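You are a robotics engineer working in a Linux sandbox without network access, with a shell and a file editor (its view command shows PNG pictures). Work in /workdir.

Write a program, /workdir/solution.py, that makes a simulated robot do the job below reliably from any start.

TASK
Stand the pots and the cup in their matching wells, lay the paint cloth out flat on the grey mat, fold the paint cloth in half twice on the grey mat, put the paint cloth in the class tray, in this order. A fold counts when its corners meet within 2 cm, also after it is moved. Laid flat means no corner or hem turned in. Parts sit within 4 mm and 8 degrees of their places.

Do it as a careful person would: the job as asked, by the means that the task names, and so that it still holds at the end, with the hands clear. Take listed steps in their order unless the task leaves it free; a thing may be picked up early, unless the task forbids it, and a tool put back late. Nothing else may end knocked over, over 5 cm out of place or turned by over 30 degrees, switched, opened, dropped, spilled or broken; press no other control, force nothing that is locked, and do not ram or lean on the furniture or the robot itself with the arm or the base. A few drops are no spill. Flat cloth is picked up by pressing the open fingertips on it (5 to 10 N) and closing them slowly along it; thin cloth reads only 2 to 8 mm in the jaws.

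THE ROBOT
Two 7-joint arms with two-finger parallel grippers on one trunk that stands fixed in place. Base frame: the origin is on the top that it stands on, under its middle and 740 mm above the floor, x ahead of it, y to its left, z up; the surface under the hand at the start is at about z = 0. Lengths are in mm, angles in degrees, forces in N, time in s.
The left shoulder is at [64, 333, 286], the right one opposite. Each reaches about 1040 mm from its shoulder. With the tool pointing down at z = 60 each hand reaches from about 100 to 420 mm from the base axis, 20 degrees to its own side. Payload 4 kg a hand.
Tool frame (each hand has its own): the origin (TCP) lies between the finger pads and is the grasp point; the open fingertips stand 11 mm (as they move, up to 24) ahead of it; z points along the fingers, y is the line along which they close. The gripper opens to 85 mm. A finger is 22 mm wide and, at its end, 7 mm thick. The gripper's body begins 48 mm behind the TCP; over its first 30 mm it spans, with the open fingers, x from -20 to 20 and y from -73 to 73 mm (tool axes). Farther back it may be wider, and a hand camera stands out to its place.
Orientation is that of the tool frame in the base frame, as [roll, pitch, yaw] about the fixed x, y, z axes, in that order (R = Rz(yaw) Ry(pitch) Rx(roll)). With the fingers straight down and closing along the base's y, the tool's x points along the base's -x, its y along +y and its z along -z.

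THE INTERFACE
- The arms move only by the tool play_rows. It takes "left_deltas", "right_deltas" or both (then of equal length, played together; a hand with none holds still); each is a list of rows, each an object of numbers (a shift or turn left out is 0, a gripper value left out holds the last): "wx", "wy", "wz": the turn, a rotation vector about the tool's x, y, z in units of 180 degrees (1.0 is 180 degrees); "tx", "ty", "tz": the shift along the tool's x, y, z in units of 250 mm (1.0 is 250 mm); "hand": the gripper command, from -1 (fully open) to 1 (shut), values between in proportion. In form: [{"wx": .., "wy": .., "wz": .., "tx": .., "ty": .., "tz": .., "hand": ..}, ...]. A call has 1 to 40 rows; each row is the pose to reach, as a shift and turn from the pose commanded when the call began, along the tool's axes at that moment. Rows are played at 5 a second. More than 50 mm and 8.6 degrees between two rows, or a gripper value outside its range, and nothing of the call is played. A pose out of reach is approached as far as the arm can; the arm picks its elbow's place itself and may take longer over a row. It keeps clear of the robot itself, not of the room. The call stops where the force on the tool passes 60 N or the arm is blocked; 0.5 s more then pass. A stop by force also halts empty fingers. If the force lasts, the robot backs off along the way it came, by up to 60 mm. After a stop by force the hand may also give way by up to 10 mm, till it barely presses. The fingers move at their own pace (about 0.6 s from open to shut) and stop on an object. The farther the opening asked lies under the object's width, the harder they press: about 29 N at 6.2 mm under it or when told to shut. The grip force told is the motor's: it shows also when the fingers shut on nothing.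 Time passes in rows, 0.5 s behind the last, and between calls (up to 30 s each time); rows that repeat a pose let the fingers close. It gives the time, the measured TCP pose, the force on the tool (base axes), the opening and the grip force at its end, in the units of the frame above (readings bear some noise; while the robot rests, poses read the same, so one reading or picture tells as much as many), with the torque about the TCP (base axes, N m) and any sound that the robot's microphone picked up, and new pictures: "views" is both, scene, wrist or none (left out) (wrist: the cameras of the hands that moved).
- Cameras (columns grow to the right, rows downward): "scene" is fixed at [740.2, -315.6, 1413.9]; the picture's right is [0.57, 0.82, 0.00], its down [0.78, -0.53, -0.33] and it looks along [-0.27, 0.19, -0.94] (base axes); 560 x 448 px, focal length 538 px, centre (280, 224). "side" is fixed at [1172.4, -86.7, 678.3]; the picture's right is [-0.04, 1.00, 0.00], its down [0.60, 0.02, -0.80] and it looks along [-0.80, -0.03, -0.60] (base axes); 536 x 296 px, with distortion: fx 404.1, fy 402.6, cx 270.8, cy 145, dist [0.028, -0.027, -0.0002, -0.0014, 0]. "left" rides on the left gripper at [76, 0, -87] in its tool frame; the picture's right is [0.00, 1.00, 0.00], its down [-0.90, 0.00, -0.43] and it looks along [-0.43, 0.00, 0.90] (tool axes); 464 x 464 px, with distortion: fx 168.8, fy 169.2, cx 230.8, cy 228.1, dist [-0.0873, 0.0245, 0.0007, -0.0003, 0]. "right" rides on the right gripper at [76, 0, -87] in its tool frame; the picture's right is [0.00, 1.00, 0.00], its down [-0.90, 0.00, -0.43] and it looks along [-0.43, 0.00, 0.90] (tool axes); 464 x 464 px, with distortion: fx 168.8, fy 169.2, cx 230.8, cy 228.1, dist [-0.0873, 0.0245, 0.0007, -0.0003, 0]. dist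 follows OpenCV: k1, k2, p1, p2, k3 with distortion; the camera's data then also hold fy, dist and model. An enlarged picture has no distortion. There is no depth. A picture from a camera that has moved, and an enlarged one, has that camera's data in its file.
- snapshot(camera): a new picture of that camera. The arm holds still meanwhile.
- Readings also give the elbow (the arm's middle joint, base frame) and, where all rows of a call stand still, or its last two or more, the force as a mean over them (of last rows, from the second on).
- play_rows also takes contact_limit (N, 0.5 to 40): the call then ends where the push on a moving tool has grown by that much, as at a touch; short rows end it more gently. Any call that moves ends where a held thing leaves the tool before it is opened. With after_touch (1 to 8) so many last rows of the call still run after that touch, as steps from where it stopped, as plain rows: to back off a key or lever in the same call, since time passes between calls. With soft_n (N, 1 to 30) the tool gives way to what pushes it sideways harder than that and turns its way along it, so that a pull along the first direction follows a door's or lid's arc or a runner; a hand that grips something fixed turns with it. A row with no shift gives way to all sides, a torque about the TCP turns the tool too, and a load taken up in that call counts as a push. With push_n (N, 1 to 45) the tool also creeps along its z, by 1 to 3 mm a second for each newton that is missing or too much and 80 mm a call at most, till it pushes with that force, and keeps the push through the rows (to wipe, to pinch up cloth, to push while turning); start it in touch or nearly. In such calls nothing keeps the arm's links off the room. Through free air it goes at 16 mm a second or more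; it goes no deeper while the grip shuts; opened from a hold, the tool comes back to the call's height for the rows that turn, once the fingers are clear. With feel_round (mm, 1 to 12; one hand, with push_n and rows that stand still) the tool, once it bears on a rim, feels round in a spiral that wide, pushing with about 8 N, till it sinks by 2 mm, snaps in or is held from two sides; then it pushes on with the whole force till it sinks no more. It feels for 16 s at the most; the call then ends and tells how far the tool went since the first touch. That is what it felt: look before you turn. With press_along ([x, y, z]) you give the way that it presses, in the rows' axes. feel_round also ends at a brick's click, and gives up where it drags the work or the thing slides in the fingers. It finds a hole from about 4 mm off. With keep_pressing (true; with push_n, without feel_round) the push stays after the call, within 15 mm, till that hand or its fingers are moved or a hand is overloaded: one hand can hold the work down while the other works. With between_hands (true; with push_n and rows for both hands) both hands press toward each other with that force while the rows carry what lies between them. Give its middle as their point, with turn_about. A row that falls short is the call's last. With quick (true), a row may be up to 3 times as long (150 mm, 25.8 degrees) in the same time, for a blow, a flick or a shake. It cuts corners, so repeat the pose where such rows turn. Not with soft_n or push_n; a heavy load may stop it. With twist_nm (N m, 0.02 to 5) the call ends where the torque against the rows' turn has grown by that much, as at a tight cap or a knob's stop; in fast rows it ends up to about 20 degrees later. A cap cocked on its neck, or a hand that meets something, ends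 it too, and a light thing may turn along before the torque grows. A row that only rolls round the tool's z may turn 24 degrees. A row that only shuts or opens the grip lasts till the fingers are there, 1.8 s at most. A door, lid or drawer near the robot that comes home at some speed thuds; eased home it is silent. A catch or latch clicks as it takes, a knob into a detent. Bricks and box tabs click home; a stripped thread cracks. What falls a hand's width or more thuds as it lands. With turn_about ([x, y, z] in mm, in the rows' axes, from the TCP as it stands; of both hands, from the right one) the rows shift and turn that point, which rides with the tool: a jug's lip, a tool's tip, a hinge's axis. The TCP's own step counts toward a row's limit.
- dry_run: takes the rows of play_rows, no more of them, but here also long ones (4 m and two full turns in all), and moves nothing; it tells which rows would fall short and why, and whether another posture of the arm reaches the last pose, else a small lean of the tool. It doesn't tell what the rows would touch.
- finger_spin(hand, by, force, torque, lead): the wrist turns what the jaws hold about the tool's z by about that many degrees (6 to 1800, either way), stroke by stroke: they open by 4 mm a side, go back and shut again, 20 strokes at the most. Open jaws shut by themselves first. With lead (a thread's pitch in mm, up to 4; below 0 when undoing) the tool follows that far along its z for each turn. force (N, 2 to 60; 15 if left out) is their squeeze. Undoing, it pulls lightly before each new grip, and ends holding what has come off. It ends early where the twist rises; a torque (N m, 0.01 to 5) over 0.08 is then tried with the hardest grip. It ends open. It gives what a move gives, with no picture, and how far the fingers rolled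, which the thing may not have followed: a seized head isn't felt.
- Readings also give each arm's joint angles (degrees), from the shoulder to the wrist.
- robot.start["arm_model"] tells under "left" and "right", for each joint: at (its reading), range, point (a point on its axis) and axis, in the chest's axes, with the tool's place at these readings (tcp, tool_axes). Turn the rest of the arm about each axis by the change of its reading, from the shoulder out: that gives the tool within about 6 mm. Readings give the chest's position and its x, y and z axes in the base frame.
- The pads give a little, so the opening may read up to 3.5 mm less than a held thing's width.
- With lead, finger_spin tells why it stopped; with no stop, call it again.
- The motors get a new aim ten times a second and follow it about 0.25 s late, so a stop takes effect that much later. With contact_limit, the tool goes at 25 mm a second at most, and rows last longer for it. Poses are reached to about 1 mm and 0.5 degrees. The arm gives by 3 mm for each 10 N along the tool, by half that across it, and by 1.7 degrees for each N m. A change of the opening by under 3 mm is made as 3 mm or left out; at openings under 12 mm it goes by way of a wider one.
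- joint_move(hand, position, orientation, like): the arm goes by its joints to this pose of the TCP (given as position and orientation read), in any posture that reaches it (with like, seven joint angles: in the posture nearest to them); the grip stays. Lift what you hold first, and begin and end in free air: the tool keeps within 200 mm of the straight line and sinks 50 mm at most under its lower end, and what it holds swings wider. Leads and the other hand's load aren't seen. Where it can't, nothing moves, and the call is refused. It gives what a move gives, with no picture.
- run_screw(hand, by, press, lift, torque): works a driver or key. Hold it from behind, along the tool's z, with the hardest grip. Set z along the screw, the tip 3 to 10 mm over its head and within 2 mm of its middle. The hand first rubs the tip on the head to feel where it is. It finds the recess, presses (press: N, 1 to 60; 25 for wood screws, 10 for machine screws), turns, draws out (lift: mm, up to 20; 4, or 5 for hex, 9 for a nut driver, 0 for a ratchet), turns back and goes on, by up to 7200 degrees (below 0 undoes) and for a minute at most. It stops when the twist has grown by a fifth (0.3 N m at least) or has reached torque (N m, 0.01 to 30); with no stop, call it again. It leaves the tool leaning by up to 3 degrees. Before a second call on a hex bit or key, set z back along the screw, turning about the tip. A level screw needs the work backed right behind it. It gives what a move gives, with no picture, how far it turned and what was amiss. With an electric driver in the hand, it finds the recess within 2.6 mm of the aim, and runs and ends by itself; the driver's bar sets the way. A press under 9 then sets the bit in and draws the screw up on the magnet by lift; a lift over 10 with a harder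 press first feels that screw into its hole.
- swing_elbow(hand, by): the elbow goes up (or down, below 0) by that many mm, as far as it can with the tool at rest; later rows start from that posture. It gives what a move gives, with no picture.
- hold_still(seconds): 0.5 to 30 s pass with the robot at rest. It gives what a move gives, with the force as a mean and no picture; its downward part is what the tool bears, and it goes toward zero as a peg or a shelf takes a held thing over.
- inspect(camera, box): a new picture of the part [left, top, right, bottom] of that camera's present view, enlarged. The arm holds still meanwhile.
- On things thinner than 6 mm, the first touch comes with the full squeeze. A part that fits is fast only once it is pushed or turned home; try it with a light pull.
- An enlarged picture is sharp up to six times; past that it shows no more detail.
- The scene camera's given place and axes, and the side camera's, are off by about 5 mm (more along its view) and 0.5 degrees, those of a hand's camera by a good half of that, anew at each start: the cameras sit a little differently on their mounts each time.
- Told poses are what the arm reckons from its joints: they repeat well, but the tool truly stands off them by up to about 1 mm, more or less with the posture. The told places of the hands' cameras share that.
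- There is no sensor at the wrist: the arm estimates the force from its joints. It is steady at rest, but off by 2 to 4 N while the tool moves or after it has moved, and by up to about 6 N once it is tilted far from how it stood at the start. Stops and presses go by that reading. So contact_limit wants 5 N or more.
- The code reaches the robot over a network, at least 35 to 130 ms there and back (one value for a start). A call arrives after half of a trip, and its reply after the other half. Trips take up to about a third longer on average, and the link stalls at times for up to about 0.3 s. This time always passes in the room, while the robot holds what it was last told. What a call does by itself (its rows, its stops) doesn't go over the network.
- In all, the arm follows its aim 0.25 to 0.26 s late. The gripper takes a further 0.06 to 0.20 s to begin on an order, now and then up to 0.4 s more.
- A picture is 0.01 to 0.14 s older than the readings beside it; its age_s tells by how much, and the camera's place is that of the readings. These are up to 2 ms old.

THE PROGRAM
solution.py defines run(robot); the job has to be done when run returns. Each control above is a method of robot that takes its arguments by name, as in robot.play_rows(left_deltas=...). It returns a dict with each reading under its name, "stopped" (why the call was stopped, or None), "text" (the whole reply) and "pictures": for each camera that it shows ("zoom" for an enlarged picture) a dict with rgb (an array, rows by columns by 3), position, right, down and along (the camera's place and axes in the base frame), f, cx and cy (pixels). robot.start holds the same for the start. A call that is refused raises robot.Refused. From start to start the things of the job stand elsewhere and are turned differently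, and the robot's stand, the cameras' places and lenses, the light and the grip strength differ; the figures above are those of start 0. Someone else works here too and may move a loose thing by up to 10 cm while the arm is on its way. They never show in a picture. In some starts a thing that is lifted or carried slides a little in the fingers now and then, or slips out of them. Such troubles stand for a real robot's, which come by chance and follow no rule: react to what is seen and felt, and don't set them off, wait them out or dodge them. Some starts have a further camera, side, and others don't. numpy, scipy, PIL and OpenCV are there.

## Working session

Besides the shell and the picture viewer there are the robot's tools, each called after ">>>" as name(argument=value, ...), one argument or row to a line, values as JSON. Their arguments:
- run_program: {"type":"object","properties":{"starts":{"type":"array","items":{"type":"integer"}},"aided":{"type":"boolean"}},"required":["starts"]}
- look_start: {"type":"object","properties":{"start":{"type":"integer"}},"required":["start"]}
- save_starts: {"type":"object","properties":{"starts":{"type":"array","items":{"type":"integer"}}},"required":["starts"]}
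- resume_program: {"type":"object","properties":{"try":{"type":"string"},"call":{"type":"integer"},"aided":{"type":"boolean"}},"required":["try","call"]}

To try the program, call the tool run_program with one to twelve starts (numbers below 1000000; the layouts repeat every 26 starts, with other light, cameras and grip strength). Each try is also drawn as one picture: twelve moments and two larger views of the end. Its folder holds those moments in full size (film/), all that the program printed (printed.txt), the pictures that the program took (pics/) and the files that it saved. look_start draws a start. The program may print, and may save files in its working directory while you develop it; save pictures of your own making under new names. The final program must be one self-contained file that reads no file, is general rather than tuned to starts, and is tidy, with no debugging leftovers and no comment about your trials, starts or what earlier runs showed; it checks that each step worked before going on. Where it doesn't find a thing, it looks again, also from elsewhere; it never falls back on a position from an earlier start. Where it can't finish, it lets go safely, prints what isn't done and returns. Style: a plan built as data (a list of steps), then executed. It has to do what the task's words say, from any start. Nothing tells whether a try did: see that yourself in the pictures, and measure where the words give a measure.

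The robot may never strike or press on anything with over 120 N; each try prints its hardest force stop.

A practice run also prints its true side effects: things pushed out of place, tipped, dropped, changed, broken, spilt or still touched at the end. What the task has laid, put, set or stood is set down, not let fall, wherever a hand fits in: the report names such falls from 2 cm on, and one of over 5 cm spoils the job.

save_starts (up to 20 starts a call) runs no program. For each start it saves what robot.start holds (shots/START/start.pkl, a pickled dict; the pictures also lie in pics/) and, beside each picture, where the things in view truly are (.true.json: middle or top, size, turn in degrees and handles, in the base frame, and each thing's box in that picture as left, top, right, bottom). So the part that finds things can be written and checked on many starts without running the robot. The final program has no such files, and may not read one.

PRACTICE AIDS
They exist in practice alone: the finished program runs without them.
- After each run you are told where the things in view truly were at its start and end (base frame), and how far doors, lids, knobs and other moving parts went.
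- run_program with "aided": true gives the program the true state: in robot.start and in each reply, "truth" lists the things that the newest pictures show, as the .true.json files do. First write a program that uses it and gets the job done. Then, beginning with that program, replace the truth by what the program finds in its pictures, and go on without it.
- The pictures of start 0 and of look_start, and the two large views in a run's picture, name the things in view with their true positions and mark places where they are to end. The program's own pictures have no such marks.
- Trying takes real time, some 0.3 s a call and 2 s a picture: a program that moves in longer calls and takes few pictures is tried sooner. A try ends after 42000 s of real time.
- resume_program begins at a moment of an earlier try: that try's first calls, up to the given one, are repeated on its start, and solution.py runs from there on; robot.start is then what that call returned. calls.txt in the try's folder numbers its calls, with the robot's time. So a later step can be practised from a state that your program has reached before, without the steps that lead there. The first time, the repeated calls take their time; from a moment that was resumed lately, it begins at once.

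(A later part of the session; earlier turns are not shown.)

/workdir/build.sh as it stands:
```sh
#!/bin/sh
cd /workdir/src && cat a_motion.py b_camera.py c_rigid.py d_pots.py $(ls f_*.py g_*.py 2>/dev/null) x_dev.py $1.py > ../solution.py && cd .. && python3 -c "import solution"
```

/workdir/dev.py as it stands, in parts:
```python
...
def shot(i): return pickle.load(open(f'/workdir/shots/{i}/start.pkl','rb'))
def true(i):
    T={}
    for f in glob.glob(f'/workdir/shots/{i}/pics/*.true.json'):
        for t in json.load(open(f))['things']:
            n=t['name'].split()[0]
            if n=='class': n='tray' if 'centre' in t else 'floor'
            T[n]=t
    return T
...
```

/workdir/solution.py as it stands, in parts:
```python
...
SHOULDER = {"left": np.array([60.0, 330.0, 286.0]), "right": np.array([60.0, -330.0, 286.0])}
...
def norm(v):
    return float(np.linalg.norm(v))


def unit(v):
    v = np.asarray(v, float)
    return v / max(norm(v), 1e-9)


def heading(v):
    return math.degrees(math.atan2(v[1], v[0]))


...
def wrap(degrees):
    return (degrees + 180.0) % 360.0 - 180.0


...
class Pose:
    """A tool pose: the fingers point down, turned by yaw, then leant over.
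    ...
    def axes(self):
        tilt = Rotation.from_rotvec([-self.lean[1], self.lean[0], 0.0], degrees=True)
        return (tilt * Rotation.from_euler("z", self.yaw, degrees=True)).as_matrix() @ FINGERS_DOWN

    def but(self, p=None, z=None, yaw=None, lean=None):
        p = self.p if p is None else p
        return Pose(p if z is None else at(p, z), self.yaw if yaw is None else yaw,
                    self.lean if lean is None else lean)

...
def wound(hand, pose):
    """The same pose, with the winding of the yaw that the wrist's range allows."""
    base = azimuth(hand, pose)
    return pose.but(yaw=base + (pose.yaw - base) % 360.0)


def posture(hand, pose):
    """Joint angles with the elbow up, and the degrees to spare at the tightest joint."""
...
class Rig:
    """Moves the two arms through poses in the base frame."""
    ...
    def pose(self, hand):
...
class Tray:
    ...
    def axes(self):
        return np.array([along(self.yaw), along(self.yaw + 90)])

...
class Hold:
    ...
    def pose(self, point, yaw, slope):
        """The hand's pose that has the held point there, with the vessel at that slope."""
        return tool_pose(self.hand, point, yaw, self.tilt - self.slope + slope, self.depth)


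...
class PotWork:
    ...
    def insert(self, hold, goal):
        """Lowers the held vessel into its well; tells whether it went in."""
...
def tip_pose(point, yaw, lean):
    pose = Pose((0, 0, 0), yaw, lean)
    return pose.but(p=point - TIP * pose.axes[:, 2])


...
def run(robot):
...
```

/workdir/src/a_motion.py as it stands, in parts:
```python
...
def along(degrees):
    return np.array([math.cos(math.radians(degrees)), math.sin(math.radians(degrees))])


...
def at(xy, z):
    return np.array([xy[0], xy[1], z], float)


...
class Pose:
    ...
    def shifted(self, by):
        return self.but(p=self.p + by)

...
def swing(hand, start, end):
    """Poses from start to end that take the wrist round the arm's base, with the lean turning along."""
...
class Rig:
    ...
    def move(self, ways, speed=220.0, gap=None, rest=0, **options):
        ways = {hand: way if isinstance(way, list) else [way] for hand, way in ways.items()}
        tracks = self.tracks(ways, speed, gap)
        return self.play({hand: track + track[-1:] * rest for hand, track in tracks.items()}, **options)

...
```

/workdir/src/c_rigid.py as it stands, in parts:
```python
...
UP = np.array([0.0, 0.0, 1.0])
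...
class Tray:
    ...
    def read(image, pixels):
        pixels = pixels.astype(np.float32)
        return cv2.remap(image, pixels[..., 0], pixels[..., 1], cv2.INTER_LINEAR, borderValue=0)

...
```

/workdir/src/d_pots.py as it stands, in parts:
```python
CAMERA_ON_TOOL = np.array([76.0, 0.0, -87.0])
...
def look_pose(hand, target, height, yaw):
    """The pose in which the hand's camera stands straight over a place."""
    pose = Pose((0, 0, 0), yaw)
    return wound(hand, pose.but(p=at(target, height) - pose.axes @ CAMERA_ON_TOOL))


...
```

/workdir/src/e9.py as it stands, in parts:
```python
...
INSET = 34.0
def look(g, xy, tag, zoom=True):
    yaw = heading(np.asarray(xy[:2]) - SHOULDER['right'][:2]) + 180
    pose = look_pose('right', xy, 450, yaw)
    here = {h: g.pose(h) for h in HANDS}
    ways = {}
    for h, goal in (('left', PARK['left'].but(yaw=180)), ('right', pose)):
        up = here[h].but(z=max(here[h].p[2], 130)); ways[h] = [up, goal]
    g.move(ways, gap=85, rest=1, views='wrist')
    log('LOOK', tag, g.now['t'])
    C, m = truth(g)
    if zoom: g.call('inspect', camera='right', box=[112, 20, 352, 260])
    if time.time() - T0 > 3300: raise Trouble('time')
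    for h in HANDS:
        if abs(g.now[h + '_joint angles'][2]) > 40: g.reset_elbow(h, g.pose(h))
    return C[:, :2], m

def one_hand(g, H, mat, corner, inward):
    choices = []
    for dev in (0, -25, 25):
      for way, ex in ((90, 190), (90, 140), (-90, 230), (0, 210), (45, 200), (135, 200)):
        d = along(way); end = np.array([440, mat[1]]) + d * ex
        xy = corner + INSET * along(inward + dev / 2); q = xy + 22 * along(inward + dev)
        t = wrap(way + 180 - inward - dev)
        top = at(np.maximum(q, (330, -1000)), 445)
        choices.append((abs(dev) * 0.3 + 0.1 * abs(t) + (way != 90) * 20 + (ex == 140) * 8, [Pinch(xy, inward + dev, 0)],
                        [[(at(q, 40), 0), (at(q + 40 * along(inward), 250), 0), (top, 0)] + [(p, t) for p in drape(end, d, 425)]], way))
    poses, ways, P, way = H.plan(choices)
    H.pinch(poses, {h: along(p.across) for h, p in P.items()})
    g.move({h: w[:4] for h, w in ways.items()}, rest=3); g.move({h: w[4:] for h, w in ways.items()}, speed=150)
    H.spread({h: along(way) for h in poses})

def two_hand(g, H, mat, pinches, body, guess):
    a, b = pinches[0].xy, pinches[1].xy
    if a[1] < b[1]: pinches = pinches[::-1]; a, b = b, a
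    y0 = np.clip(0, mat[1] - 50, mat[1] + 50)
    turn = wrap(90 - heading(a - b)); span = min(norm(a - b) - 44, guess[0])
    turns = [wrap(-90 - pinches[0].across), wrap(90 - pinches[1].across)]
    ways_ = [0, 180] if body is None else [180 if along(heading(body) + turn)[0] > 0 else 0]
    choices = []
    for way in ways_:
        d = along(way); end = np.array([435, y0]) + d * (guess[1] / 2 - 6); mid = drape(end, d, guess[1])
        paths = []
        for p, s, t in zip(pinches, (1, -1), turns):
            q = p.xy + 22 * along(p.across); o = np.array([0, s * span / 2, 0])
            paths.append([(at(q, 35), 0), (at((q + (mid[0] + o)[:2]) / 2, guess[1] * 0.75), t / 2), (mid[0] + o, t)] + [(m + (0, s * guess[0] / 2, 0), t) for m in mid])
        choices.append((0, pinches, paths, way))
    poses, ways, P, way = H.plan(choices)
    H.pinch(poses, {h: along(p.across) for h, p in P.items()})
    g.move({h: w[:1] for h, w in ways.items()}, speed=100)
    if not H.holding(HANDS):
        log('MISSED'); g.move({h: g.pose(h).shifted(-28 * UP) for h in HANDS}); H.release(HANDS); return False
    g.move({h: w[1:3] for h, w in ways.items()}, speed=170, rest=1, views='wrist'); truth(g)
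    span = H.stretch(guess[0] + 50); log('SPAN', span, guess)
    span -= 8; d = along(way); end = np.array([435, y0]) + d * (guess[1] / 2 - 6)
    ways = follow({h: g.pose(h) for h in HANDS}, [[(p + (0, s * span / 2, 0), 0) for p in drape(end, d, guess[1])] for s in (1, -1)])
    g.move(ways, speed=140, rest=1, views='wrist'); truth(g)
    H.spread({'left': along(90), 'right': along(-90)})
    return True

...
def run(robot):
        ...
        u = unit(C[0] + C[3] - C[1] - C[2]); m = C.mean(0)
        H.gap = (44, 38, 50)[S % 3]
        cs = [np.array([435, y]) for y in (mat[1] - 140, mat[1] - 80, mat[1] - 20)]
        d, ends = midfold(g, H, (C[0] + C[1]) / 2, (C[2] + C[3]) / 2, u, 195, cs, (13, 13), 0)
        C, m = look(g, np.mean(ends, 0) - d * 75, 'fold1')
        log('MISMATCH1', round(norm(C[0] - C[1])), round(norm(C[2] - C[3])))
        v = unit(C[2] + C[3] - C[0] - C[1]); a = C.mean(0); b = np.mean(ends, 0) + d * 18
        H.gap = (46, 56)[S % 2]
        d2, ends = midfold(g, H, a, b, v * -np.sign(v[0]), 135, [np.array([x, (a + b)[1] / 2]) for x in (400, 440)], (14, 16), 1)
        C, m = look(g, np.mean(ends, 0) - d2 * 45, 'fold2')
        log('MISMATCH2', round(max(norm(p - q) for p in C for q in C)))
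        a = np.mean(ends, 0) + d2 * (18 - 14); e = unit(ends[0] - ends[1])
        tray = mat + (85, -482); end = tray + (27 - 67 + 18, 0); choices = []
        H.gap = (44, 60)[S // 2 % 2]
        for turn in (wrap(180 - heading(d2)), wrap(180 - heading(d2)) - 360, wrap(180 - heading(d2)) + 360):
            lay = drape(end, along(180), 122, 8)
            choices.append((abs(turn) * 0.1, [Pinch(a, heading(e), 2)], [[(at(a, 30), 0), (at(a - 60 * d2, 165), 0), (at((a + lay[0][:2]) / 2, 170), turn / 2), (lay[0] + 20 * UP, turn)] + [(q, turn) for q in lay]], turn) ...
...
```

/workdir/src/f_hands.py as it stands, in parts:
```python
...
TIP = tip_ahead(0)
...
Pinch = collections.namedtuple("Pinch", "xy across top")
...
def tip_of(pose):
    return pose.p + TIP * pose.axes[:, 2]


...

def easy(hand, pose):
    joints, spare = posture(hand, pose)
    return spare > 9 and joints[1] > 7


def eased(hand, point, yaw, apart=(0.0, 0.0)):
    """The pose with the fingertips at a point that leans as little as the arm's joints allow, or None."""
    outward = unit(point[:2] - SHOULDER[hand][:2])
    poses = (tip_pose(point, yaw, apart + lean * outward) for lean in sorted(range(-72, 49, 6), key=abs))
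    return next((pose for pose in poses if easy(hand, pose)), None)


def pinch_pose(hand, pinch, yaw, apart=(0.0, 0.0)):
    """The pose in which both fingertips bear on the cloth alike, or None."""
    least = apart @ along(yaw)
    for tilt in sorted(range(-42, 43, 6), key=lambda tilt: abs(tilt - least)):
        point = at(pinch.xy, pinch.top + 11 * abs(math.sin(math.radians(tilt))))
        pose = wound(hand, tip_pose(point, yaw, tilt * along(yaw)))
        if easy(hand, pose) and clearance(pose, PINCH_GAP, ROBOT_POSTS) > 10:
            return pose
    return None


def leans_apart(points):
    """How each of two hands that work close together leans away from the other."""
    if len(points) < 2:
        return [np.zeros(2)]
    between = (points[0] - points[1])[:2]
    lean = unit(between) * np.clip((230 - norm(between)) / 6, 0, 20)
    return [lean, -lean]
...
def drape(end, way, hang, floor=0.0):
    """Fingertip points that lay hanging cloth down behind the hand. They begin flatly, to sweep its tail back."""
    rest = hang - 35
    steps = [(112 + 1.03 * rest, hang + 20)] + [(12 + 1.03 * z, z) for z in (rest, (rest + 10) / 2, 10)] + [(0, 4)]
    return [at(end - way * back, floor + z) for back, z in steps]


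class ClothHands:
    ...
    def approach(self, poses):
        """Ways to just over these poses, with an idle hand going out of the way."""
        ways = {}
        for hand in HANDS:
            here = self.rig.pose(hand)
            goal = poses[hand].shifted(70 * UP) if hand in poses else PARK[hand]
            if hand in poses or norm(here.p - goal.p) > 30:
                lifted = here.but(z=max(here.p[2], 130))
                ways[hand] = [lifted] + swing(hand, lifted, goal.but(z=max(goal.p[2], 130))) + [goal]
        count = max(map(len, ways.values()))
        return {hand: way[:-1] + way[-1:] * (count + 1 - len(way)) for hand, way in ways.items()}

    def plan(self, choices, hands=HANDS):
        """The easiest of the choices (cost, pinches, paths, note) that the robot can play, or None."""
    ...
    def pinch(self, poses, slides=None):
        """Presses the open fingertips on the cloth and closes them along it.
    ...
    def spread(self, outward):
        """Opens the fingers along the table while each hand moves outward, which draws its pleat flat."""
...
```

```bash
cd /workdir && cat > fake.py <<'EOF'
"""kinematic stand-in for the robot (no physics)"""
import numpy as np, dev, copy
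from scipy.spatial.transform import Rotation as Ro
class Fake:
    class Refused(Exception): pass
    def __init__(s, i, S):
        s.S=S; s.start=dev.shot(i); s.st={k:v for k,v in s.start.items() if k not in('pictures','arm_model')}; s.st['stopped']=None; s.st['text']=''
        s.yaw={h:S.Rig(s).pose(h).yaw for h in S.HANDS}; s.worst=99
    def _set(s,h,p,R):
        S=s.S; s.st[h+'_position']=[round(float(v),2) for v in p]; s.st[h+'_orientation']=list(Ro.from_matrix(R).as_euler('xyz',degrees=True))
        up=-R[:,2]; pose=S.Pose(p,0,S.unit(up[:2])*np.degrees(np.arccos(min(up[2],1)))); y=S.heading((pose.axes@S.FINGERS_DOWN).T@-R[:,0])
        s.yaw[h]+=S.wrap(y-s.yaw[h]); j,sp=S.posture(h,pose.but(yaw=s.yaw[h]))
        if sp<0: print('   !! out of reach',h,np.round(p),round(s.yaw[h]),pose.lean.round(),round(sp),None if j is None else np.round(j))
        if j: s.st[h+'_joint angles']=j
    def play_rows(s,**k):
        for h in s.S.HANDS:
            rows=k.get(h+'_deltas')
            if not rows: continue
            p=np.array(s.st[h+'_position']); R=Ro.from_euler('xyz',s.st[h+'_orientation'],degrees=True).as_matrix(); lp,lR=p,R
            for r in rows:
                q=p+R@np.array([r['tx'],r['ty'],r['tz']])*250; Q=R@Ro.from_rotvec(np.array([r['wx'],r['wy'],r['wz']])*np.pi).as_matrix()
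                if np.linalg.norm(q-lp)>50.01 or np.degrees(Ro.from_matrix(lR.T@Q).magnitude())>8.61: print('   !! row too long',np.linalg.norm(q-lp),np.degrees(Ro.from_matrix(lR.T@Q).magnitude()))
                s._set(h,q,Q); lp,lR=q,Q
                if 'hand' in r: s.st[h+'_finger_gap']=max((1-r['hand'])*42.5,2.0)
            n=len(rows)
        s.st['t']=round(s.st['t']+n*0.2+0.6,1)
        return dict(s.st)
    def joint_move(s,hand,position,orientation,like):
        s.yaw[hand]=s.S.wound(hand,s.S.Pose(position,orientation[2]+180)).yaw
        s._set(hand,np.array(position),Ro.from_euler('xyz',orientation,degrees=True).as_matrix()); return dict(s.st)
    def dry_run(s,**k): return {'text':'ok'}
    def inspect(s,**k): return {}
    def snapshot(s,**k): return {}
EOF
cat > t10.py <<'EOF'
import sys; sys.path.insert(0,'/workdir')
import solution as S, numpy as np, dev, time, os, fake
for i in (0,10,22,2):
    os.makedirs(f'/tmp/x_start{i}',exist_ok=True); os.chdir(f'/tmp/x_start{i}')
    R=fake.Fake(i,S); T=dev.true(i); mat=np.array(T['grey']['top'])[:2]; R.start['truth']=[T['grey']]
    y0=np.clip(0,mat[1]-50,mat[1]+50); y=mat[1]
    def rect(cx,cy,a,b): return [(cx-a,cy+b),(cx-a,cy-b),(cx+a,cy-b),(cx+a,cy+b)]
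    states={'kite':[(480,y-30),(440,y-230),(400,y-150),(440,y+240)],'pass0':[(550,y0+80),(330,y0-237),(550,y0-80),(330,y0+237)],
      'pass1':rect(435,y0,135,195),'pass2':rect(435,y0,135,195),'fold1':[(300,y+10),(300,y+10),(570,y+10),(570,y+10)],'fold2':[(500,y+10)]*4,'tray':[(0,0)]*4}
    cur=[np.array(T['paint']['own_corners']),np.array(T['paint']['centre'])]
    def log(*a):
        if a[0]=='LOOK':
            C=np.array(states[a[1]],float); cur[:]=[np.c_[C,np.zeros(4)],np.r_[C.mean(0),0]]
        if not str(a[0]).startswith(('     .','   dry')): print(*a)
    def truth(g,*a): g.open=0.99; return cur
    S.log=log; S.truth=truth
    print('=====',i,mat); t=time.time(); S.run(R); print(time.time()-t)
EOF
python3 t10.py 2>&1 | cut -c1-150
```

```text
===== 0 [410. 120.]
/tmp/x_start0
       ! 
       ! 
  plan 104 90 {'left': (171, [-0.0, 0.0])}
       ! 
       ! 
       ! 
PINCH 44.0 {'left': 2.0}
       ! 
       ! 
       ! 
       ! 
LOOK kite 26.8
  plan 9 180 {'left': (180, [-0.0, -0.0]), 'right': (180, [-0.0, 0.0])}
       ! 
       ! 
       ! 
PINCH 44.0 {'left': 2.0, 'right': 2.0}
       ! 
       ! 
       ! 
SPAN 420.0 (370, 215)
       ! 
       ! 
       ! 
LOOK pass0 49.2
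  plan 17 0 {'left': (145, [-0.0, 0.0]), 'right': (145, [-0.0, 0.0])}
       ! 
       ! 
       ! 
PINCH 44.0 {'left': 2.0, 'right': 2.0}
       ! 
       ! 
       ! 
SPAN 340.0006611980431 (290, 252)
       ! 
       ! 
       ! 
LOOK pass1 73.4
  plan 13 0 {'left': (180, [-0.0, -0.0]), 'right': (180, [-0.0, 0.0])}
       ! 
       ! 
       ! 
PINCH 44.0 {'left': 2.0, 'right': 2.0}
       ! 
       ! 
       ! 
SPAN 340.003324460631 (290, 252)
       ! 
       ! 
       ! 
LOOK pass2 97.2
  plan 30 [-0. -1.] {'right': (360, [0.0, 0.0]), 'left': (180, [-0.0, 0.0])}
       ! 
       ! 
       ! 
PINCH 44 {'right': 2.0, 'left': 2.0}
       ! 
       ! 
       ! 
       ! 
       ! 
LOOK fold1 121.2
MISMATCH1 0 0
  plan 86 [-1. -0.] {'left': (270, [-0.0, 12.0]), 'right': (90, [0.0, -12.0])}
       ! 
       ! 
       ! 
PINCH 46 {'left': 2.0, 'right': 2.0}
       ! 
       ! 
       ! 
       ! 
       ! 
LOOK fold2 144.2
MISMATCH2 0
  plan 2 0.0 {'right': (180, [-0.0, 0.0])}
       ! 
       ! 
       ! 
PINCH 44 {'right': 2.0}
       ! 
       ! 
       ! 
       ! 
       ! 
LOOK tray 166.4
MISMATCH3 0
1.336707592010498
===== 10 [360. 220.]
/tmp/x_start10
       ! 
       ! 
  plan 50 90 {'left': (165, [-0.0, 0.0])}
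       ! 
       ! 
       ! 
PINCH 44.0 {'left': 2.0}
       ! 
       ! 
       ! 
       ! 
LOOK kite 27.4
  plan 9 180 {'left': (180, [-0.0, -0.0]), 'right': (180, [-0.0, 0.0])}
       ! 
       ! 
       ! 
PINCH 44.0 {'left': 2.0, 'right': 2.0}
       ! 
       ! 
       ! 
SPAN 420.0 (370, 215)
       ! 
       ! 
       ! 
LOOK pass0 49.0
  plan 16 0 {'left': (145, [-0.0, 0.0]), 'right': (145, [-0.0, 0.0])}
       ! 
       ! 
       ! 
PINCH 44.0 {'left': 2.0, 'right': 2.0}
       ! 
       ! 
       ! 
SPAN 340.00516893811624 (290, 252)
       ! 
       ! 
       ! 
LOOK pass1 72.6
  plan 12 0 {'left': (180, [-0.0, -0.0]), 'right': (180, [-0.0, 0.0])}
       ! 
       ! 
       ! 
PINCH 44.0 {'left': 2.0, 'right': 2.0}
       ! 
       ! 
       ! 
SPAN 339.99675707128387 (290, 252)
       ! 
       ! 
       ! 
LOOK pass2 96.2
  plan 28 [0. 1.] {'right': (360, [0.0, 0.0]), 'left': (180, [-0.0, 0.0])}
       ! 
       ! 
       ! 
PINCH 38 {'right': 2.0, 'left': 2.0}
       ! 
       ! 
       ! 
       ! 
       ! 
LOOK fold1 119.0
MISMATCH1 0 0
  plan 133 [1. 0.] {'right': (270, [0.0, -18.0]), 'left': (270, [-0.0, 18.0])}
       ! 
       ! 
       ! 
PINCH 46 {'right': 2.0, 'left': 2.0}
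       ! 
       ! 
       ! 
       ! 
   !! out of reach right [401. 198. 363.] 237 [0. 0.] -50 None
   !! out of reach right [401. 198. 363.] 237 [0. 0.] -50 None
       ! 
LOOK fold2 139.6
MISMATCH2 0
  plan 44 -180.0 {'right': (360, [-6.0, -0.0])}
   !! out of reach right [401. 198. 363.] 237 [0. 0.] -50 None
   !! out of reach right [405. 200. 348.] 245 [0. 0.] -10 [ 57.  59.   0.   2.   0. 120.   8.]
   !! out of reach right [408. 202. 334.] 252 [0. 1.] -2 [ 57.  56.   0.  10.   0. 114.  16.]
       ! 
       ! 
       ! 
PINCH 60 {'right': 2.0}
       ! 
       ! 
       ! 
       ! 
       ! 
LOOK tray 165.4
MISMATCH3 0
1.419616460800171
===== 22 [360.  20.]
/tmp/x_start22
       ! 
       ! 
  plan 182 90 {'left': (144, [-5.0, 4.0])}
   !! out of reach left [ 221. -395.  130.] 144 [-5.  4.] -7 [ 79.  76.   0.   5.   4.  95. -43.]
       ! 
       ! 
   !! out of reach left [ 209. -413.   23.] 144 [-5.  4.] -49 None
   !! out of reach left [ 209. -413.   25.] 144 [-5.  4.] -49 None
       ! 
PINCH 44.0 {'left': 2.0}
       ! 
       ! 
       ! 
       ! 
LOOK kite 25.8
  plan 2 180 {'left': (180, [-0.0, -0.0]), 'right': (180, [-0.0, 0.0])}
       ! 
       ! 
       ! 
PINCH 44.0 {'left': 2.0, 'right': 2.0}
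       ! 
       ! 
       ! 
SPAN 420.0 (370, 215)
       ! 
       ! 
       ! 
LOOK pass0 49.0
  plan 15 0 {'left': (145, [-0.0, 0.0]), 'right': (145, [-0.0, 0.0])}
       ! 
       ! 
       ! 
PINCH 44.0 {'left': 2.0, 'right': 2.0}
       ! 
       ! 
       ! 
SPAN 340.00793137618894 (290, 252)
       ! 
       ! 
       ! 
LOOK pass1 74.2
  plan 11 0 {'left': (180, [-0.0, -0.0]), 'right': (180, [-0.0, 0.0])}
       ! 
       ! 
       ! 
PINCH 44.0 {'left': 2.0, 'right': 2.0}
       ! 
       ! 
       ! 
SPAN 339.9975966055508 (290, 252)
       ! 
       ! 
       ! 
LOOK pass2 98.6
  plan 32 [-0. -1.] {'right': (360, [0.0, 0.0]), 'left': (180, [-0.0, 0.0])}
       ! 
       ! 
       ! 
PINCH 38 {'right': 2.0, 'left': 2.0}
       ! 
       ! 
       ! 
       ! 
       ! 
LOOK fold1 123.6
MISMATCH1 0 0
  plan 127 [-1. -0.] {'left': (270, [-0.0, 18.0]), 'right': (90, [0.0, -18.0])}
       ! 
       ! 
       ! 
PINCH 46 {'left': 2.0, 'right': 2.0}
       ! 
       ! 
       ! 
       ! 
       ! 
LOOK fold2 147.2
MISMATCH2 0
  plan 2 0.0 {'right': (180, [-0.0, 0.0])}
       ! 
       ! 
       ! 
PINCH 60 {'right': 2.0}
       ! 
       ! 
       ! 
       ! 
       ! 
LOOK tray 170.0
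MISMATCH3 0
1.3888533115386963
===== 2 [410. 220.]
/tmp/x_start2
       ! 
       ! 
   !! out of reach right [ 432. -330.  318.] 360 [-0.  0.] -5 [ -0.   9.   0.  95.   0.  76. 180.]
       ! 
       ! 
  plan 49 90 {'left': (150, [-0.0, 0.0])}
       ! 
       ! 
       ! 
PINCH 44.0 {'left': 2.0}
       ! 
       ! 
       ! 
       ! 
LOOK kite 27.8
  plan 9 180 {'left': (180, [-0.0, -0.0]), 'right': (180, [-0.0, 0.0])}
       ! 
       ! 
       ! 
PINCH 44.0 {'left': 2.0, 'right': 2.0}
       ! 
       ! 
       ! 
SPAN 420.0 (370, 215)
       ! 
       ! 
       ! 
LOOK pass0 49.4
  plan 16 0 {'left': (145, [-0.0, 0.0]), 'right': (145, [-0.0, 0.0])}
       ! 
       ! 
       ! 
PINCH 44.0 {'left': 2.0, 'right': 2.0}
       ! 
       ! 
       ! 
SPAN 340.00516893811624 (290, 252)
       ! 
       ! 
       ! 
LOOK pass1 73.0
  plan 12 0 {'left': (180, [-0.0, -0.0]), 'right': (180, [-0.0, 0.0])}
       ! 
       ! 
       ! 
PINCH 44.0 {'left': 2.0, 'right': 2.0}
       ! 
       ! 
       ! 
SPAN 339.99675707128387 (290, 252)
       ! 
       ! 
       ! 
LOOK pass2 96.6
  plan 28 [0. 1.] {'right': (360, [0.0, 0.0]), 'left': (180, [-0.0, 0.0])}
       ! 
       ! 
       ! 
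PINCH 50 {'right': 2.0, 'left': 2.0}
       ! 
       ! 
       ! 
       ! 
       ! 
LOOK fold1 119.8
MISMATCH1 0 0
  plan 133 [1. 0.] {'right': (270, [0.0, -18.0]), 'left': (270, [-0.0, 18.0])}
       ! 
       ! 
       ! 
PINCH 46 {'right': 2.0, 'left': 2.0}
       ! 
       ! 
       ! 
       ! 
   !! out of reach right [401. 198. 363.] 237 [0. 0.] -50 None
   !! out of reach right [401. 198. 363.] 237 [0. 0.] -50 None
       ! 
LOOK fold2 140.4
MISMATCH2 0
  plan 44 -180.0 {'right': (360, [-6.0, -0.0])}
   !! out of reach right [401. 198. 363.] 237 [0. 0.] -50 None
   !! out of reach right [405. 200. 348.] 245 [0. 0.] -10 [ 57.  59.   0.   2.   0. 120.   8.]
   !! out of reach right [408. 202. 334.] 252 [0. 1.] -2 [ 57.  56.   0.  10.   0. 114.  16.]
       ! 
       ! 
       ! 
PINCH 60 {'right': 2.0}
       ! 
       ! 
       ! 
       ! 
       ! 
LOOK tray 166.2
MISMATCH3 0
1.455415964126587
```

```bash
cd /workdir && python3 - <<'EOF'
import solution as S, numpy as np
for p in [(330,-200,445),(400,-200,445),(440,-200,445),(440,-330,445),(330,-330,445),(300,-230,250),(300,-330,250),(440,-100,390),(440,100,200),(440,310,4),(440,360,4),(440,410,4)]:
    out=[]
    for lean in (-30,-18,-6,0,6,18,30):
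        o=S.unit(np.array(p[:2])-S.SHOULDER['right'][:2]); pose=S.tip_pose(np.array(p,float),180,lean*o); j,sp=S.posture('right',pose)
        out.append((lean,round(sp),None if j is None else round(j[1])))
    print(p,out)
EOF
```

```text
(330, -200, 445) [(-30, 42, -24), (-18, 32, -15), (-6, 20, -6), (0, 14, -1), (6, 8, 4), (18, -3, 13), (30, -14, 22)]
(400, -200, 445) [(-30, 47, -16), (-18, 34, -7), (-6, 20, 3), (0, 13, 8), (6, 6, 13), (18, -8, 23), (30, -21, 33)]
(440, -200, 445) [(-30, 51, -11), (-18, 35, -1), (-6, 19, 8), (0, 12, 14), (6, 4, 19), (18, -12, 30), (30, -30, 43)]
(440, -330, 445) [(-30, 49, -14), (-18, 35, -4), (-6, 20, 5), (0, 13, 10), (6, 5, 16), (18, -9, 26), (30, -24, 37)]
(330, -330, 445) [(-30, 41, -29), (-18, 31, -19), (-6, 19, -10), (0, 14, -5), (6, 8, 0), (18, -2, 9), (30, -11, 17)]
(300, -230, 250) [(-30, 5, -28), (-18, 14, -19), (-6, 24, -9), (0, 28, -4), (6, 32, 1), (18, 34, 11), (30, 24, 20)]
(300, -330, 250) [(-30, 4, -32), (-18, 13, -22), (-6, 21, -12), (0, 26, -7), (6, 30, -2), (18, 35, 8), (30, 25, 18)]
(440, -100, 390) [(-30, 45, -5), (-18, 45, 4), (-6, 28, 13), (0, 20, 18), (6, 12, 24), (18, -5, 35), (30, -26, 50)]
(440, 100, 200) [(-30, 23, 22), (-18, 45, 27), (-6, 51, 35), (0, 41, 40), (6, 30, 45), (18, 6, 60), (30, -56, None)]
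(440, 310, 4) [(-30, 15, 57), (-18, 41, 62), (-6, 18, 73), (0, -51, None), (6, -58, None), (18, -72, None), (30, -84, None)]
(440, 360, 4) [(-30, 23, 62), (-18, 31, 69), (-6, -53, None), (0, -60, None), (6, -67, None), (18, -80, None), (30, -93, None)]
(440, 410, 4) [(-30, 31, 68), (-18, 2, 81), (-6, -62, None), (0, -69, None), (6, -76, None), (18, -89, None), (30, -102, None)]
```

```bash
cd /workdir && python3 - <<'EOF'
s=open('src/e9.py').read()
a=s.index('def one_hand'); b=s.index('def two_hand')
s=s[:a]+'''def one_hand(g, H, mat, corner, inward):
    choices = []
    for dev, pull in itertools.product((0, -25, 25), (0, 110, 220, 330)):
      for way, ex in ((90, 190), (90, 140), (-90, 230), (0, 210), (45, 200), (135, 200)):
        d = along(way); end = np.array([440, mat[1]]) + d * ex
        xy = corner + INSET * along(inward + dev / 2); q = xy + 22 * along(inward + dev)
        t = wrap(way + 180 - inward - dev); step = pull * unit(mat - q)
        choices.append((abs(dev) * 0.3 + 0.1 * abs(t) + (way != 90) * 20 + (ex == 140) * 8 + pull * 0.03, [Pinch(xy, inward + dev, 0)],
                        [[(at(q, 40), 0), (at(q + step / 3, 220), 0), (at(q + step, 445), t / 2)] + [(p, t) for p in drape(end, d, 425)]], way))
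    poses, ways, P, way = H.plan(choices, ['right']) or H.plan(choices, ['left'])
    H.pinch(poses, {h: along(p.across) for h, p in P.items()})
    g.move({h: w[:4] for h, w in ways.items()}, rest=3); g.move({h: w[4:] for h, w in ways.items()}, speed=150)
    H.spread({h: along(way) for h in poses})

'''+s[b:]
s=s.replace('''    pose = look_pose('right', xy, 450, yaw)
''','''    for lean in range(0, -41, -5):
        pose = Pose((0, 0, 0), yaw, lean * along(yaw + 180)); pose = pose.but(p=at(xy, 450) - pose.axes @ CAMERA_ON_TOOL)
        if posture('right', pose)[1] > 9: break
''')
s=s.replace("v * -np.sign(v[0]), 135, [np.array([x, (a + b)[1] / 2]) for x in (400, 440)], (14, 16), 1)","v * -np.sign(v[0]), 135, [np.array([x, (a + b)[1] / 2]) for x in (400, 440)], (14, 16), 1, (1,))")
open('src/e9.py','w').write(s)
EOF
./build.sh e9; sed -i "s/'     .','   dry'/'     .','   dry','       !','PINCH','SPAN','MISM','LOOK'/" t10.py; sed -i 's/for i in (0,10,22,2)/for i in (0,10,22,2,23,25,16)/' t10.py; python3 t10.py 2>&1 | cut -c1-150
```

```text
===== 0 [410. 120.]
/tmp/x_start0
  plan 39 90 {'right': (171, [18.0, -3.0])}
   !! out of reach right [440. 292.  61.] 180 [-0.  0.] -5 [ 59.  81.   0.   7.   0.  93. -59.]
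   !! out of reach right [440. 292.  96.] 180 [-0.  0.] -50 None
   !! out of reach right [440. 292. 130.] 180 [-0.  0.] -51 None
  plan 9 180 {'left': (180, [-0.0, -0.0]), 'right': (180, [-0.0, 0.0])}
  plan 17 0 {'left': (145, [-0.0, 0.0]), 'right': (145, [-0.0, 0.0])}
  plan 13 0 {'left': (180, [-0.0, -0.0]), 'right': (180, [-0.0, 0.0])}
  plan 30 [-0. -1.] {'right': (360, [0.0, 0.0]), 'left': (180, [-0.0, 0.0])}
  plan 86 [-1. -0.] {'left': (270, [-0.0, 12.0]), 'right': (90, [0.0, -12.0])}
  plan 2 0.0 {'right': (180, [-0.0, 0.0])}
1.6685965061187744
===== 10 [360. 220.]
/tmp/x_start10
  plan 93 90 {'right': (165, [17.0, -5.0])}
   !! out of reach right [438. 374.  25.] 180 [ -6. -11.] -49 None
   !! out of reach right [438. 382.  25.] 180 [ -6. -11.] -51 None
   !! out of reach right [438. 388.  25.] 180 [ -6. -11.] -52 None
   !! out of reach right [438. 388.  32.] 180 [ -6. -11.] -52 None
   !! out of reach right [438. 388.  66.] 180 [ -6. -11.] -52 None
   !! out of reach right [438. 388.  98.] 180 [ -6. -11.] -53 None
   !! out of reach right [438. 388. 130.] 180 [ -6. -11.] -54 None
   !! out of reach right [432. 359. 156.] 186 [-5. -9.] -51 None
   !! out of reach right [426. 330. 182.] 192 [-5. -8.] -4 [ 61.  71.   0.   8.  -0.  92. -49.]
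  plan 9 180 {'left': (180, [-0.0, -0.0]), 'right': (180, [-0.0, 0.0])}
  plan 16 0 {'left': (145, [-0.0, 0.0]), 'right': (145, [-0.0, 0.0])}
  plan 12 0 {'left': (180, [-0.0, -0.0]), 'right': (180, [-0.0, 0.0])}
  plan 28 [0. 1.] {'right': (360, [0.0, 0.0]), 'left': (180, [-0.0, 0.0])}
  plan 133 [-1. -0.] {'right': (270, [0.0, -18.0]), 'left': (270, [-0.0, 18.0])}
  plan 14 0.0 {'right': (180, [-0.0, -0.0])}
1.661975622177124
===== 22 [360.  20.]
/tmp/x_start22
  plan 119 90 {'left': (144, [-5.0, 4.0])}
   !! out of reach left [ 221. -395.  130.] 144 [-5.  4.] -7 [ 79.  76.   0.   5.   4.  95. -43.]
   !! out of reach left [ 209. -413.   23.] 144 [-5.  4.] -49 None
   !! out of reach left [ 209. -413.   25.] 144 [-5.  4.] -49 None
  plan 2 180 {'left': (180, [-0.0, -0.0]), 'right': (180, [-0.0, 0.0])}
  plan 15 0 {'left': (145, [-0.0, 0.0]), 'right': (145, [-0.0, 0.0])}
  plan 11 0 {'left': (180, [-0.0, -0.0]), 'right': (180, [-0.0, 0.0])}
  plan 32 [-0. -1.] {'right': (360, [0.0, 0.0]), 'left': (180, [-0.0, 0.0])}
  plan 127 [-1. -0.] {'left': (270, [-0.0, 18.0]), 'right': (90, [0.0, -18.0])}
  plan 2 0.0 {'right': (180, [-0.0, 0.0])}
2.0645389556884766
===== 2 [410. 220.]
/tmp/x_start2
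   !! out of reach right [ 432. -330.  318.] 360 [-0.  0.] -5 [ -0.   9.   0.  95.   0.  76. 180.]
  plan 84 90 {'right': (175, [6.0, -1.0])}
   !! out of reach right [438. 374.  25.] 180 [ -6. -11.] -49 None
   !! out of reach right [438. 382.  25.] 180 [ -6. -11.] -51 None
   !! out of reach right [438. 388.  25.] 180 [ -6. -11.] -52 None
   !! out of reach right [438. 388.  32.] 180 [ -6. -11.] -52 None
   !! out of reach right [438. 388.  66.] 180 [ -6. -11.] -52 None
   !! out of reach right [438. 388.  98.] 180 [ -6. -11.] -53 None
   !! out of reach right [438. 388. 130.] 180 [ -6. -11.] -54 None
   !! out of reach right [432. 359. 156.] 186 [-5. -9.] -51 None
   !! out of reach right [426. 330. 182.] 192 [-5. -8.] -4 [ 61.  71.   0.   8.  -0.  92. -49.]
  plan 9 180 {'left': (180, [-0.0, -0.0]), 'right': (180, [-0.0, 0.0])}
  plan 16 0 {'left': (145, [-0.0, 0.0]), 'right': (145, [-0.0, 0.0])}
  plan 12 0 {'left': (180, [-0.0, -0.0]), 'right': (180, [-0.0, 0.0])}
  plan 28 [0. 1.] {'right': (360, [0.0, 0.0]), 'left': (180, [-0.0, 0.0])}
  plan 133 [-1. -0.] {'right': (270, [0.0, -18.0]), 'left': (270, [-0.0, 18.0])}
  plan 14 0.0 {'right': (180, [-0.0, -0.0])}
1.846914529800415
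===== 23 [410.  70.]
/tmp/x_start23
  plan 28 90 {'right': (163, [11.0, -4.0])}
   !! out of reach right [440. 292.  61.] 180 [0. 0.] -5 [ 59.  81.   0.   7.   0.  93. -59.]
   !! out of reach right [440. 292.  96.] 180 [0. 0.] -50 None
   !! out of reach right [440. 292. 130.] 180 [0. 0.] -51 None
  plan 2 180 {'left': (180, [-0.0, -0.0]), 'right': (180, [-0.0, 0.0])}
  plan 16 0 {'left': (145, [-0.0, 0.0]), 'right': (145, [-0.0, 0.0])}
  plan 12 0 {'left': (180, [-0.0, -0.0]), 'right': (180, [-0.0, 0.0])}
  plan 30 [-0. -1.] {'right': (360, [0.0, 0.0]), 'left': (180, [-0.0, 0.0])}
  plan 127 [-1. -0.] {'left': (270, [-0.0, 18.0]), 'right': (90, [0.0, -18.0])}
  plan 2 0.0 {'right': (180, [-0.0, 0.0])}
1.6130475997924805
===== 25 [360. 120.]
/tmp/x_start25
  plan 58 90 {'right': (162, [29.0, -9.0])}
   !! out of reach right [440. 292.  61.] 180 [0. 0.] -5 [ 59.  81.   0.   7.   0.  93. -59.]
   !! out of reach right [440. 292.  96.] 180 [0. 0.] -50 None
   !! out of reach right [440. 292. 130.] 180 [0. 0.] -51 None
  plan 9 180 {'left': (180, [-0.0, -0.0]), 'right': (180, [-0.0, 0.0])}
  plan 17 0 {'left': (145, [-0.0, 0.0]), 'right': (145, [-0.0, 0.0])}
  plan 13 0 {'left': (180, [-0.0, -0.0]), 'right': (180, [-0.0, 0.0])}
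  plan 30 [-0. -1.] {'right': (360, [0.0, 0.0]), 'left': (180, [-0.0, 0.0])}
  plan 86 [-1. -0.] {'left': (270, [-0.0, 12.0]), 'right': (90, [0.0, -12.0])}
  plan 2 0.0 {'right': (180, [-0.0, 0.0])}
1.592296838760376
===== 16 [410. 170.]
/tmp/x_start16
  plan 48 90 {'right': (174, [12.0, -1.0])}
   !! out of reach right [439. 334.  23.] 180 [-3. -5.] -5 [ 60.  83.   0.   7.   0.  83. -60.]
   !! out of reach right [439. 340.  23.] 180 [-3. -5.] -50 None
   !! out of reach right [439. 340.  30.] 180 [-3. -5.] -50 None
   !! out of reach right [439. 340.  64.] 180 [-3. -5.] -50 None
   !! out of reach right [439. 340.  97.] 180 [-3. -5.] -51 None
   !! out of reach right [439. 340. 130.] 180 [-3. -5.] -53 None
   !! out of reach right [433. 311. 156.] 186 [-3. -5.] -9 [ 60.  75.   0.   3.   0.  97. -54.]
  plan 9 180 {'left': (180, [-0.0, -0.0]), 'right': (180, [-0.0, 0.0])}
  plan 15 0 {'left': (145, [-0.0, 0.0]), 'right': (145, [-0.0, 0.0])}
  plan 12 0 {'left': (180, [-0.0, -0.0]), 'right': (180, [-0.0, 0.0])}
  plan 29 [0. 1.] {'right': (360, [0.0, 0.0]), 'left': (180, [-0.0, 0.0])}
  plan 133 [-1. -0.] {'right': (270, [0.0, -18.0]), 'left': (270, [-0.0, 18.0])}
  plan 3 0.0 {'right': (180, [-0.0, -0.0])}
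1.3539388179779053
```

```bash
cd /workdir && python3 - <<'EOF'
s=open('src/f_hands.py').read()
a=s.index('def easy'); b=s.index('def pinch_pose')
s=s[:a]+'''def easy(hand, pose):
    """Whether the arm reaches the pose with room to move on in any direction."""
    joints, spare = posture(hand, pose)
    return spare > 9 and joints[3] > 38


def eased(hand, point, yaw, apart=(0.0, 0.0)):
    """The pose with the fingertips at a point that leans as little as the arm's joints allow, or None.

    An upright upper arm lets the elbow wander, so that is worth some more lean."""
    outward, found = unit(point[:2] - SHOULDER[hand][:2]), None
    for lean in sorted(range(-72, 49, 6), key=abs):
        pose = tip_pose(point, yaw, apart + lean * outward)
        if found and abs(lean) > norm(found.lean - apart) + 20:
            break
        if easy(hand, pose):
            if posture(hand, pose)[0][1] > 5:
                return pose
            found = found or pose
    return found


def raised(hand, pose, height=110.0):
    """The pose with the fingertips lifted to at least this height."""
    tip = tip_of(pose)
    return pose if tip[2] > height else eased(hand, at(tip, height), pose.yaw, pose.lean) or pose.but(z=height + TIP)


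'''+s[b:]
s=s.replace('''                lifted = here.but(z=max(here.p[2], 130))
                ways[hand] = [lifted] + swing(hand, lifted, goal.but(z=max(goal.p[2], 130))) + [goal]
''','''                lifted = raised(hand, here)
                ways[hand] = [lifted] + swing(hand, lifted, raised(hand, goal)) + [goal]
''').replace("poses[hand].shifted(70 * UP) if","poses[hand].shifted(45 * UP) if")
open('src/f_hands.py','w').write(s)
s=open('src/e9.py').read()
s=s.replace("up = here[h].but(z=max(here[h].p[2], 130)); ways[h] = [up, goal]","ways[h] = [raised(h, here[h]), goal]")
open('src/e9.py','w').write(s)
EOF
./build.sh e9; python3 t10.py 2>&1 | cut -c1-150 | grep -v tmp
```

```text
===== 0 [410. 120.]
  plan 39 90 {'right': (171, [18.0, -3.0])}
  plan 4 0 {'left': (180, [-0.0, -0.0]), 'right': (180, [-0.0, 0.0])}
  plan 8 0 {'left': (145, [-0.0, 0.0]), 'right': (145, [-0.0, 0.0])}
  plan 4 0 {'left': (180, [-0.0, -0.0]), 'right': (180, [-0.0, 0.0])}
  plan 30 [-0. -1.] {'right': (360, [0.0, 0.0]), 'left': (180, [-0.0, 0.0])}
  plan 86 [-1. -0.] {'left': (270, [-0.0, 12.0]), 'right': (90, [0.0, -12.0])}
  plan 2 0.0 {'right': (180, [-0.0, 0.0])}
1.8870201110839844
===== 10 [360. 220.]
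  plan 93 90 {'right': (165, [17.0, -5.0])}
  plan 3 0 {'left': (180, [-0.0, -0.0]), 'right': (180, [-0.0, 0.0])}
  plan 8 0 {'left': (145, [-0.0, 0.0]), 'right': (145, [-0.0, 0.0])}
  plan 4 0 {'left': (180, [-0.0, -0.0]), 'right': (180, [-0.0, 0.0])}
  plan 28 [0. 1.] {'right': (360, [0.0, 0.0]), 'left': (180, [-0.0, 0.0])}
  plan 133 [-1. -0.] {'right': (270, [0.0, -18.0]), 'left': (270, [-0.0, 18.0])}
  plan 13 0.0 {'right': (180, [-0.0, -0.0])}
1.8810129165649414
===== 22 [360.  20.]
  plan 30 90 {'right': (169, [24.0, -5.0])}
  plan 2 180 {'left': (180, [-0.0, -0.0]), 'right': (180, [-0.0, 0.0])}
  plan 14 0 {'left': (145, [-0.0, 0.0]), 'right': (145, [-0.0, 0.0])}
  plan 10 0 {'left': (180, [-0.0, -0.0]), 'right': (180, [-0.0, 0.0])}
  plan 32 [-0. -1.] {'right': (360, [0.0, 0.0]), 'left': (180, [-0.0, 0.0])}
  plan 127 [-1. -0.] {'left': (270, [-0.0, 18.0]), 'right': (90, [0.0, -18.0])}
  plan 2 0.0 {'right': (180, [-0.0, 0.0])}
2.0559780597686768
===== 2 [410. 220.]
   !! out of reach right [ 432. -330.  318.] 360 [-0.  0.] -5 [ -0.   9.   0.  95.   0.  76. 180.]
  plan 84 90 {'right': (175, [6.0, -1.0])}
  plan 3 0 {'left': (180, [-0.0, -0.0]), 'right': (180, [-0.0, 0.0])}
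  plan 8 0 {'left': (145, [-0.0, 0.0]), 'right': (145, [-0.0, 0.0])}
  plan 4 0 {'left': (180, [-0.0, -0.0]), 'right': (180, [-0.0, 0.0])}
  plan 28 [0. 1.] {'right': (360, [0.0, 0.0]), 'left': (180, [-0.0, 0.0])}
  plan 133 [-1. -0.] {'right': (270, [0.0, -18.0]), 'left': (270, [-0.0, 18.0])}
  plan 13 0.0 {'right': (180, [-0.0, -0.0])}
2.151336193084717
===== 23 [410.  70.]
  plan 25 90 {'right': (163, [11.0, -4.0])}
  plan 2 180 {'left': (180, [-0.0, -0.0]), 'right': (180, [-0.0, 0.0])}
  plan 14 0 {'left': (145, [-0.0, 0.0]), 'right': (145, [-0.0, 0.0])}
  plan 10 0 {'left': (180, [-0.0, -0.0]), 'right': (180, [-0.0, 0.0])}
  plan 30 [-0. -1.] {'right': (360, [0.0, 0.0]), 'left': (180, [-0.0, 0.0])}
  plan 127 [-1. -0.] {'left': (270, [-0.0, 18.0]), 'right': (90, [0.0, -18.0])}
  plan 2 0.0 {'right': (180, [-0.0, 0.0])}
2.028254985809326
===== 25 [360. 120.]
  plan 53 90 {'right': (162, [29.0, -9.0])}
  plan 4 0 {'left': (180, [-0.0, -0.0]), 'right': (180, [-0.0, 0.0])}
  plan 8 0 {'left': (145, [-0.0, 0.0]), 'right': (145, [-0.0, 0.0])}
  plan 4 0 {'left': (180, [-0.0, -0.0]), 'right': (180, [-0.0, 0.0])}
  plan 30 [-0. -1.] {'right': (360, [0.0, 0.0]), 'left': (180, [-0.0, 0.0])}
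  plan 86 [-1. -0.] {'left': (270, [-0.0, 12.0]), 'right': (90, [0.0, -12.0])}
  plan 2 0.0 {'right': (180, [-0.0, 0.0])}
2.0704030990600586
===== 16 [410. 170.]
  plan 47 90 {'right': (174, [12.0, -1.0])}
  plan 3 0 {'left': (180, [-0.0, -0.0]), 'right': (180, [-0.0, 0.0])}
  plan 7 0 {'left': (145, [-0.0, 0.0]), 'right': (145, [-0.0, 0.0])}
  plan 4 0 {'left': (180, [-0.0, -0.0]), 'right': (180, [-0.0, 0.0])}
  plan 29 [0. 1.] {'right': (360, [0.0, 0.0]), 'left': (180, [-0.0, 0.0])}
  plan 130 [-1. -0.] {'left': (90, [0.0, -18.0]), 'right': (270, [0.0, -0.0])}
  plan 3 0.0 {'right': (180, [-0.0, -0.0])}
1.9999494552612305
```

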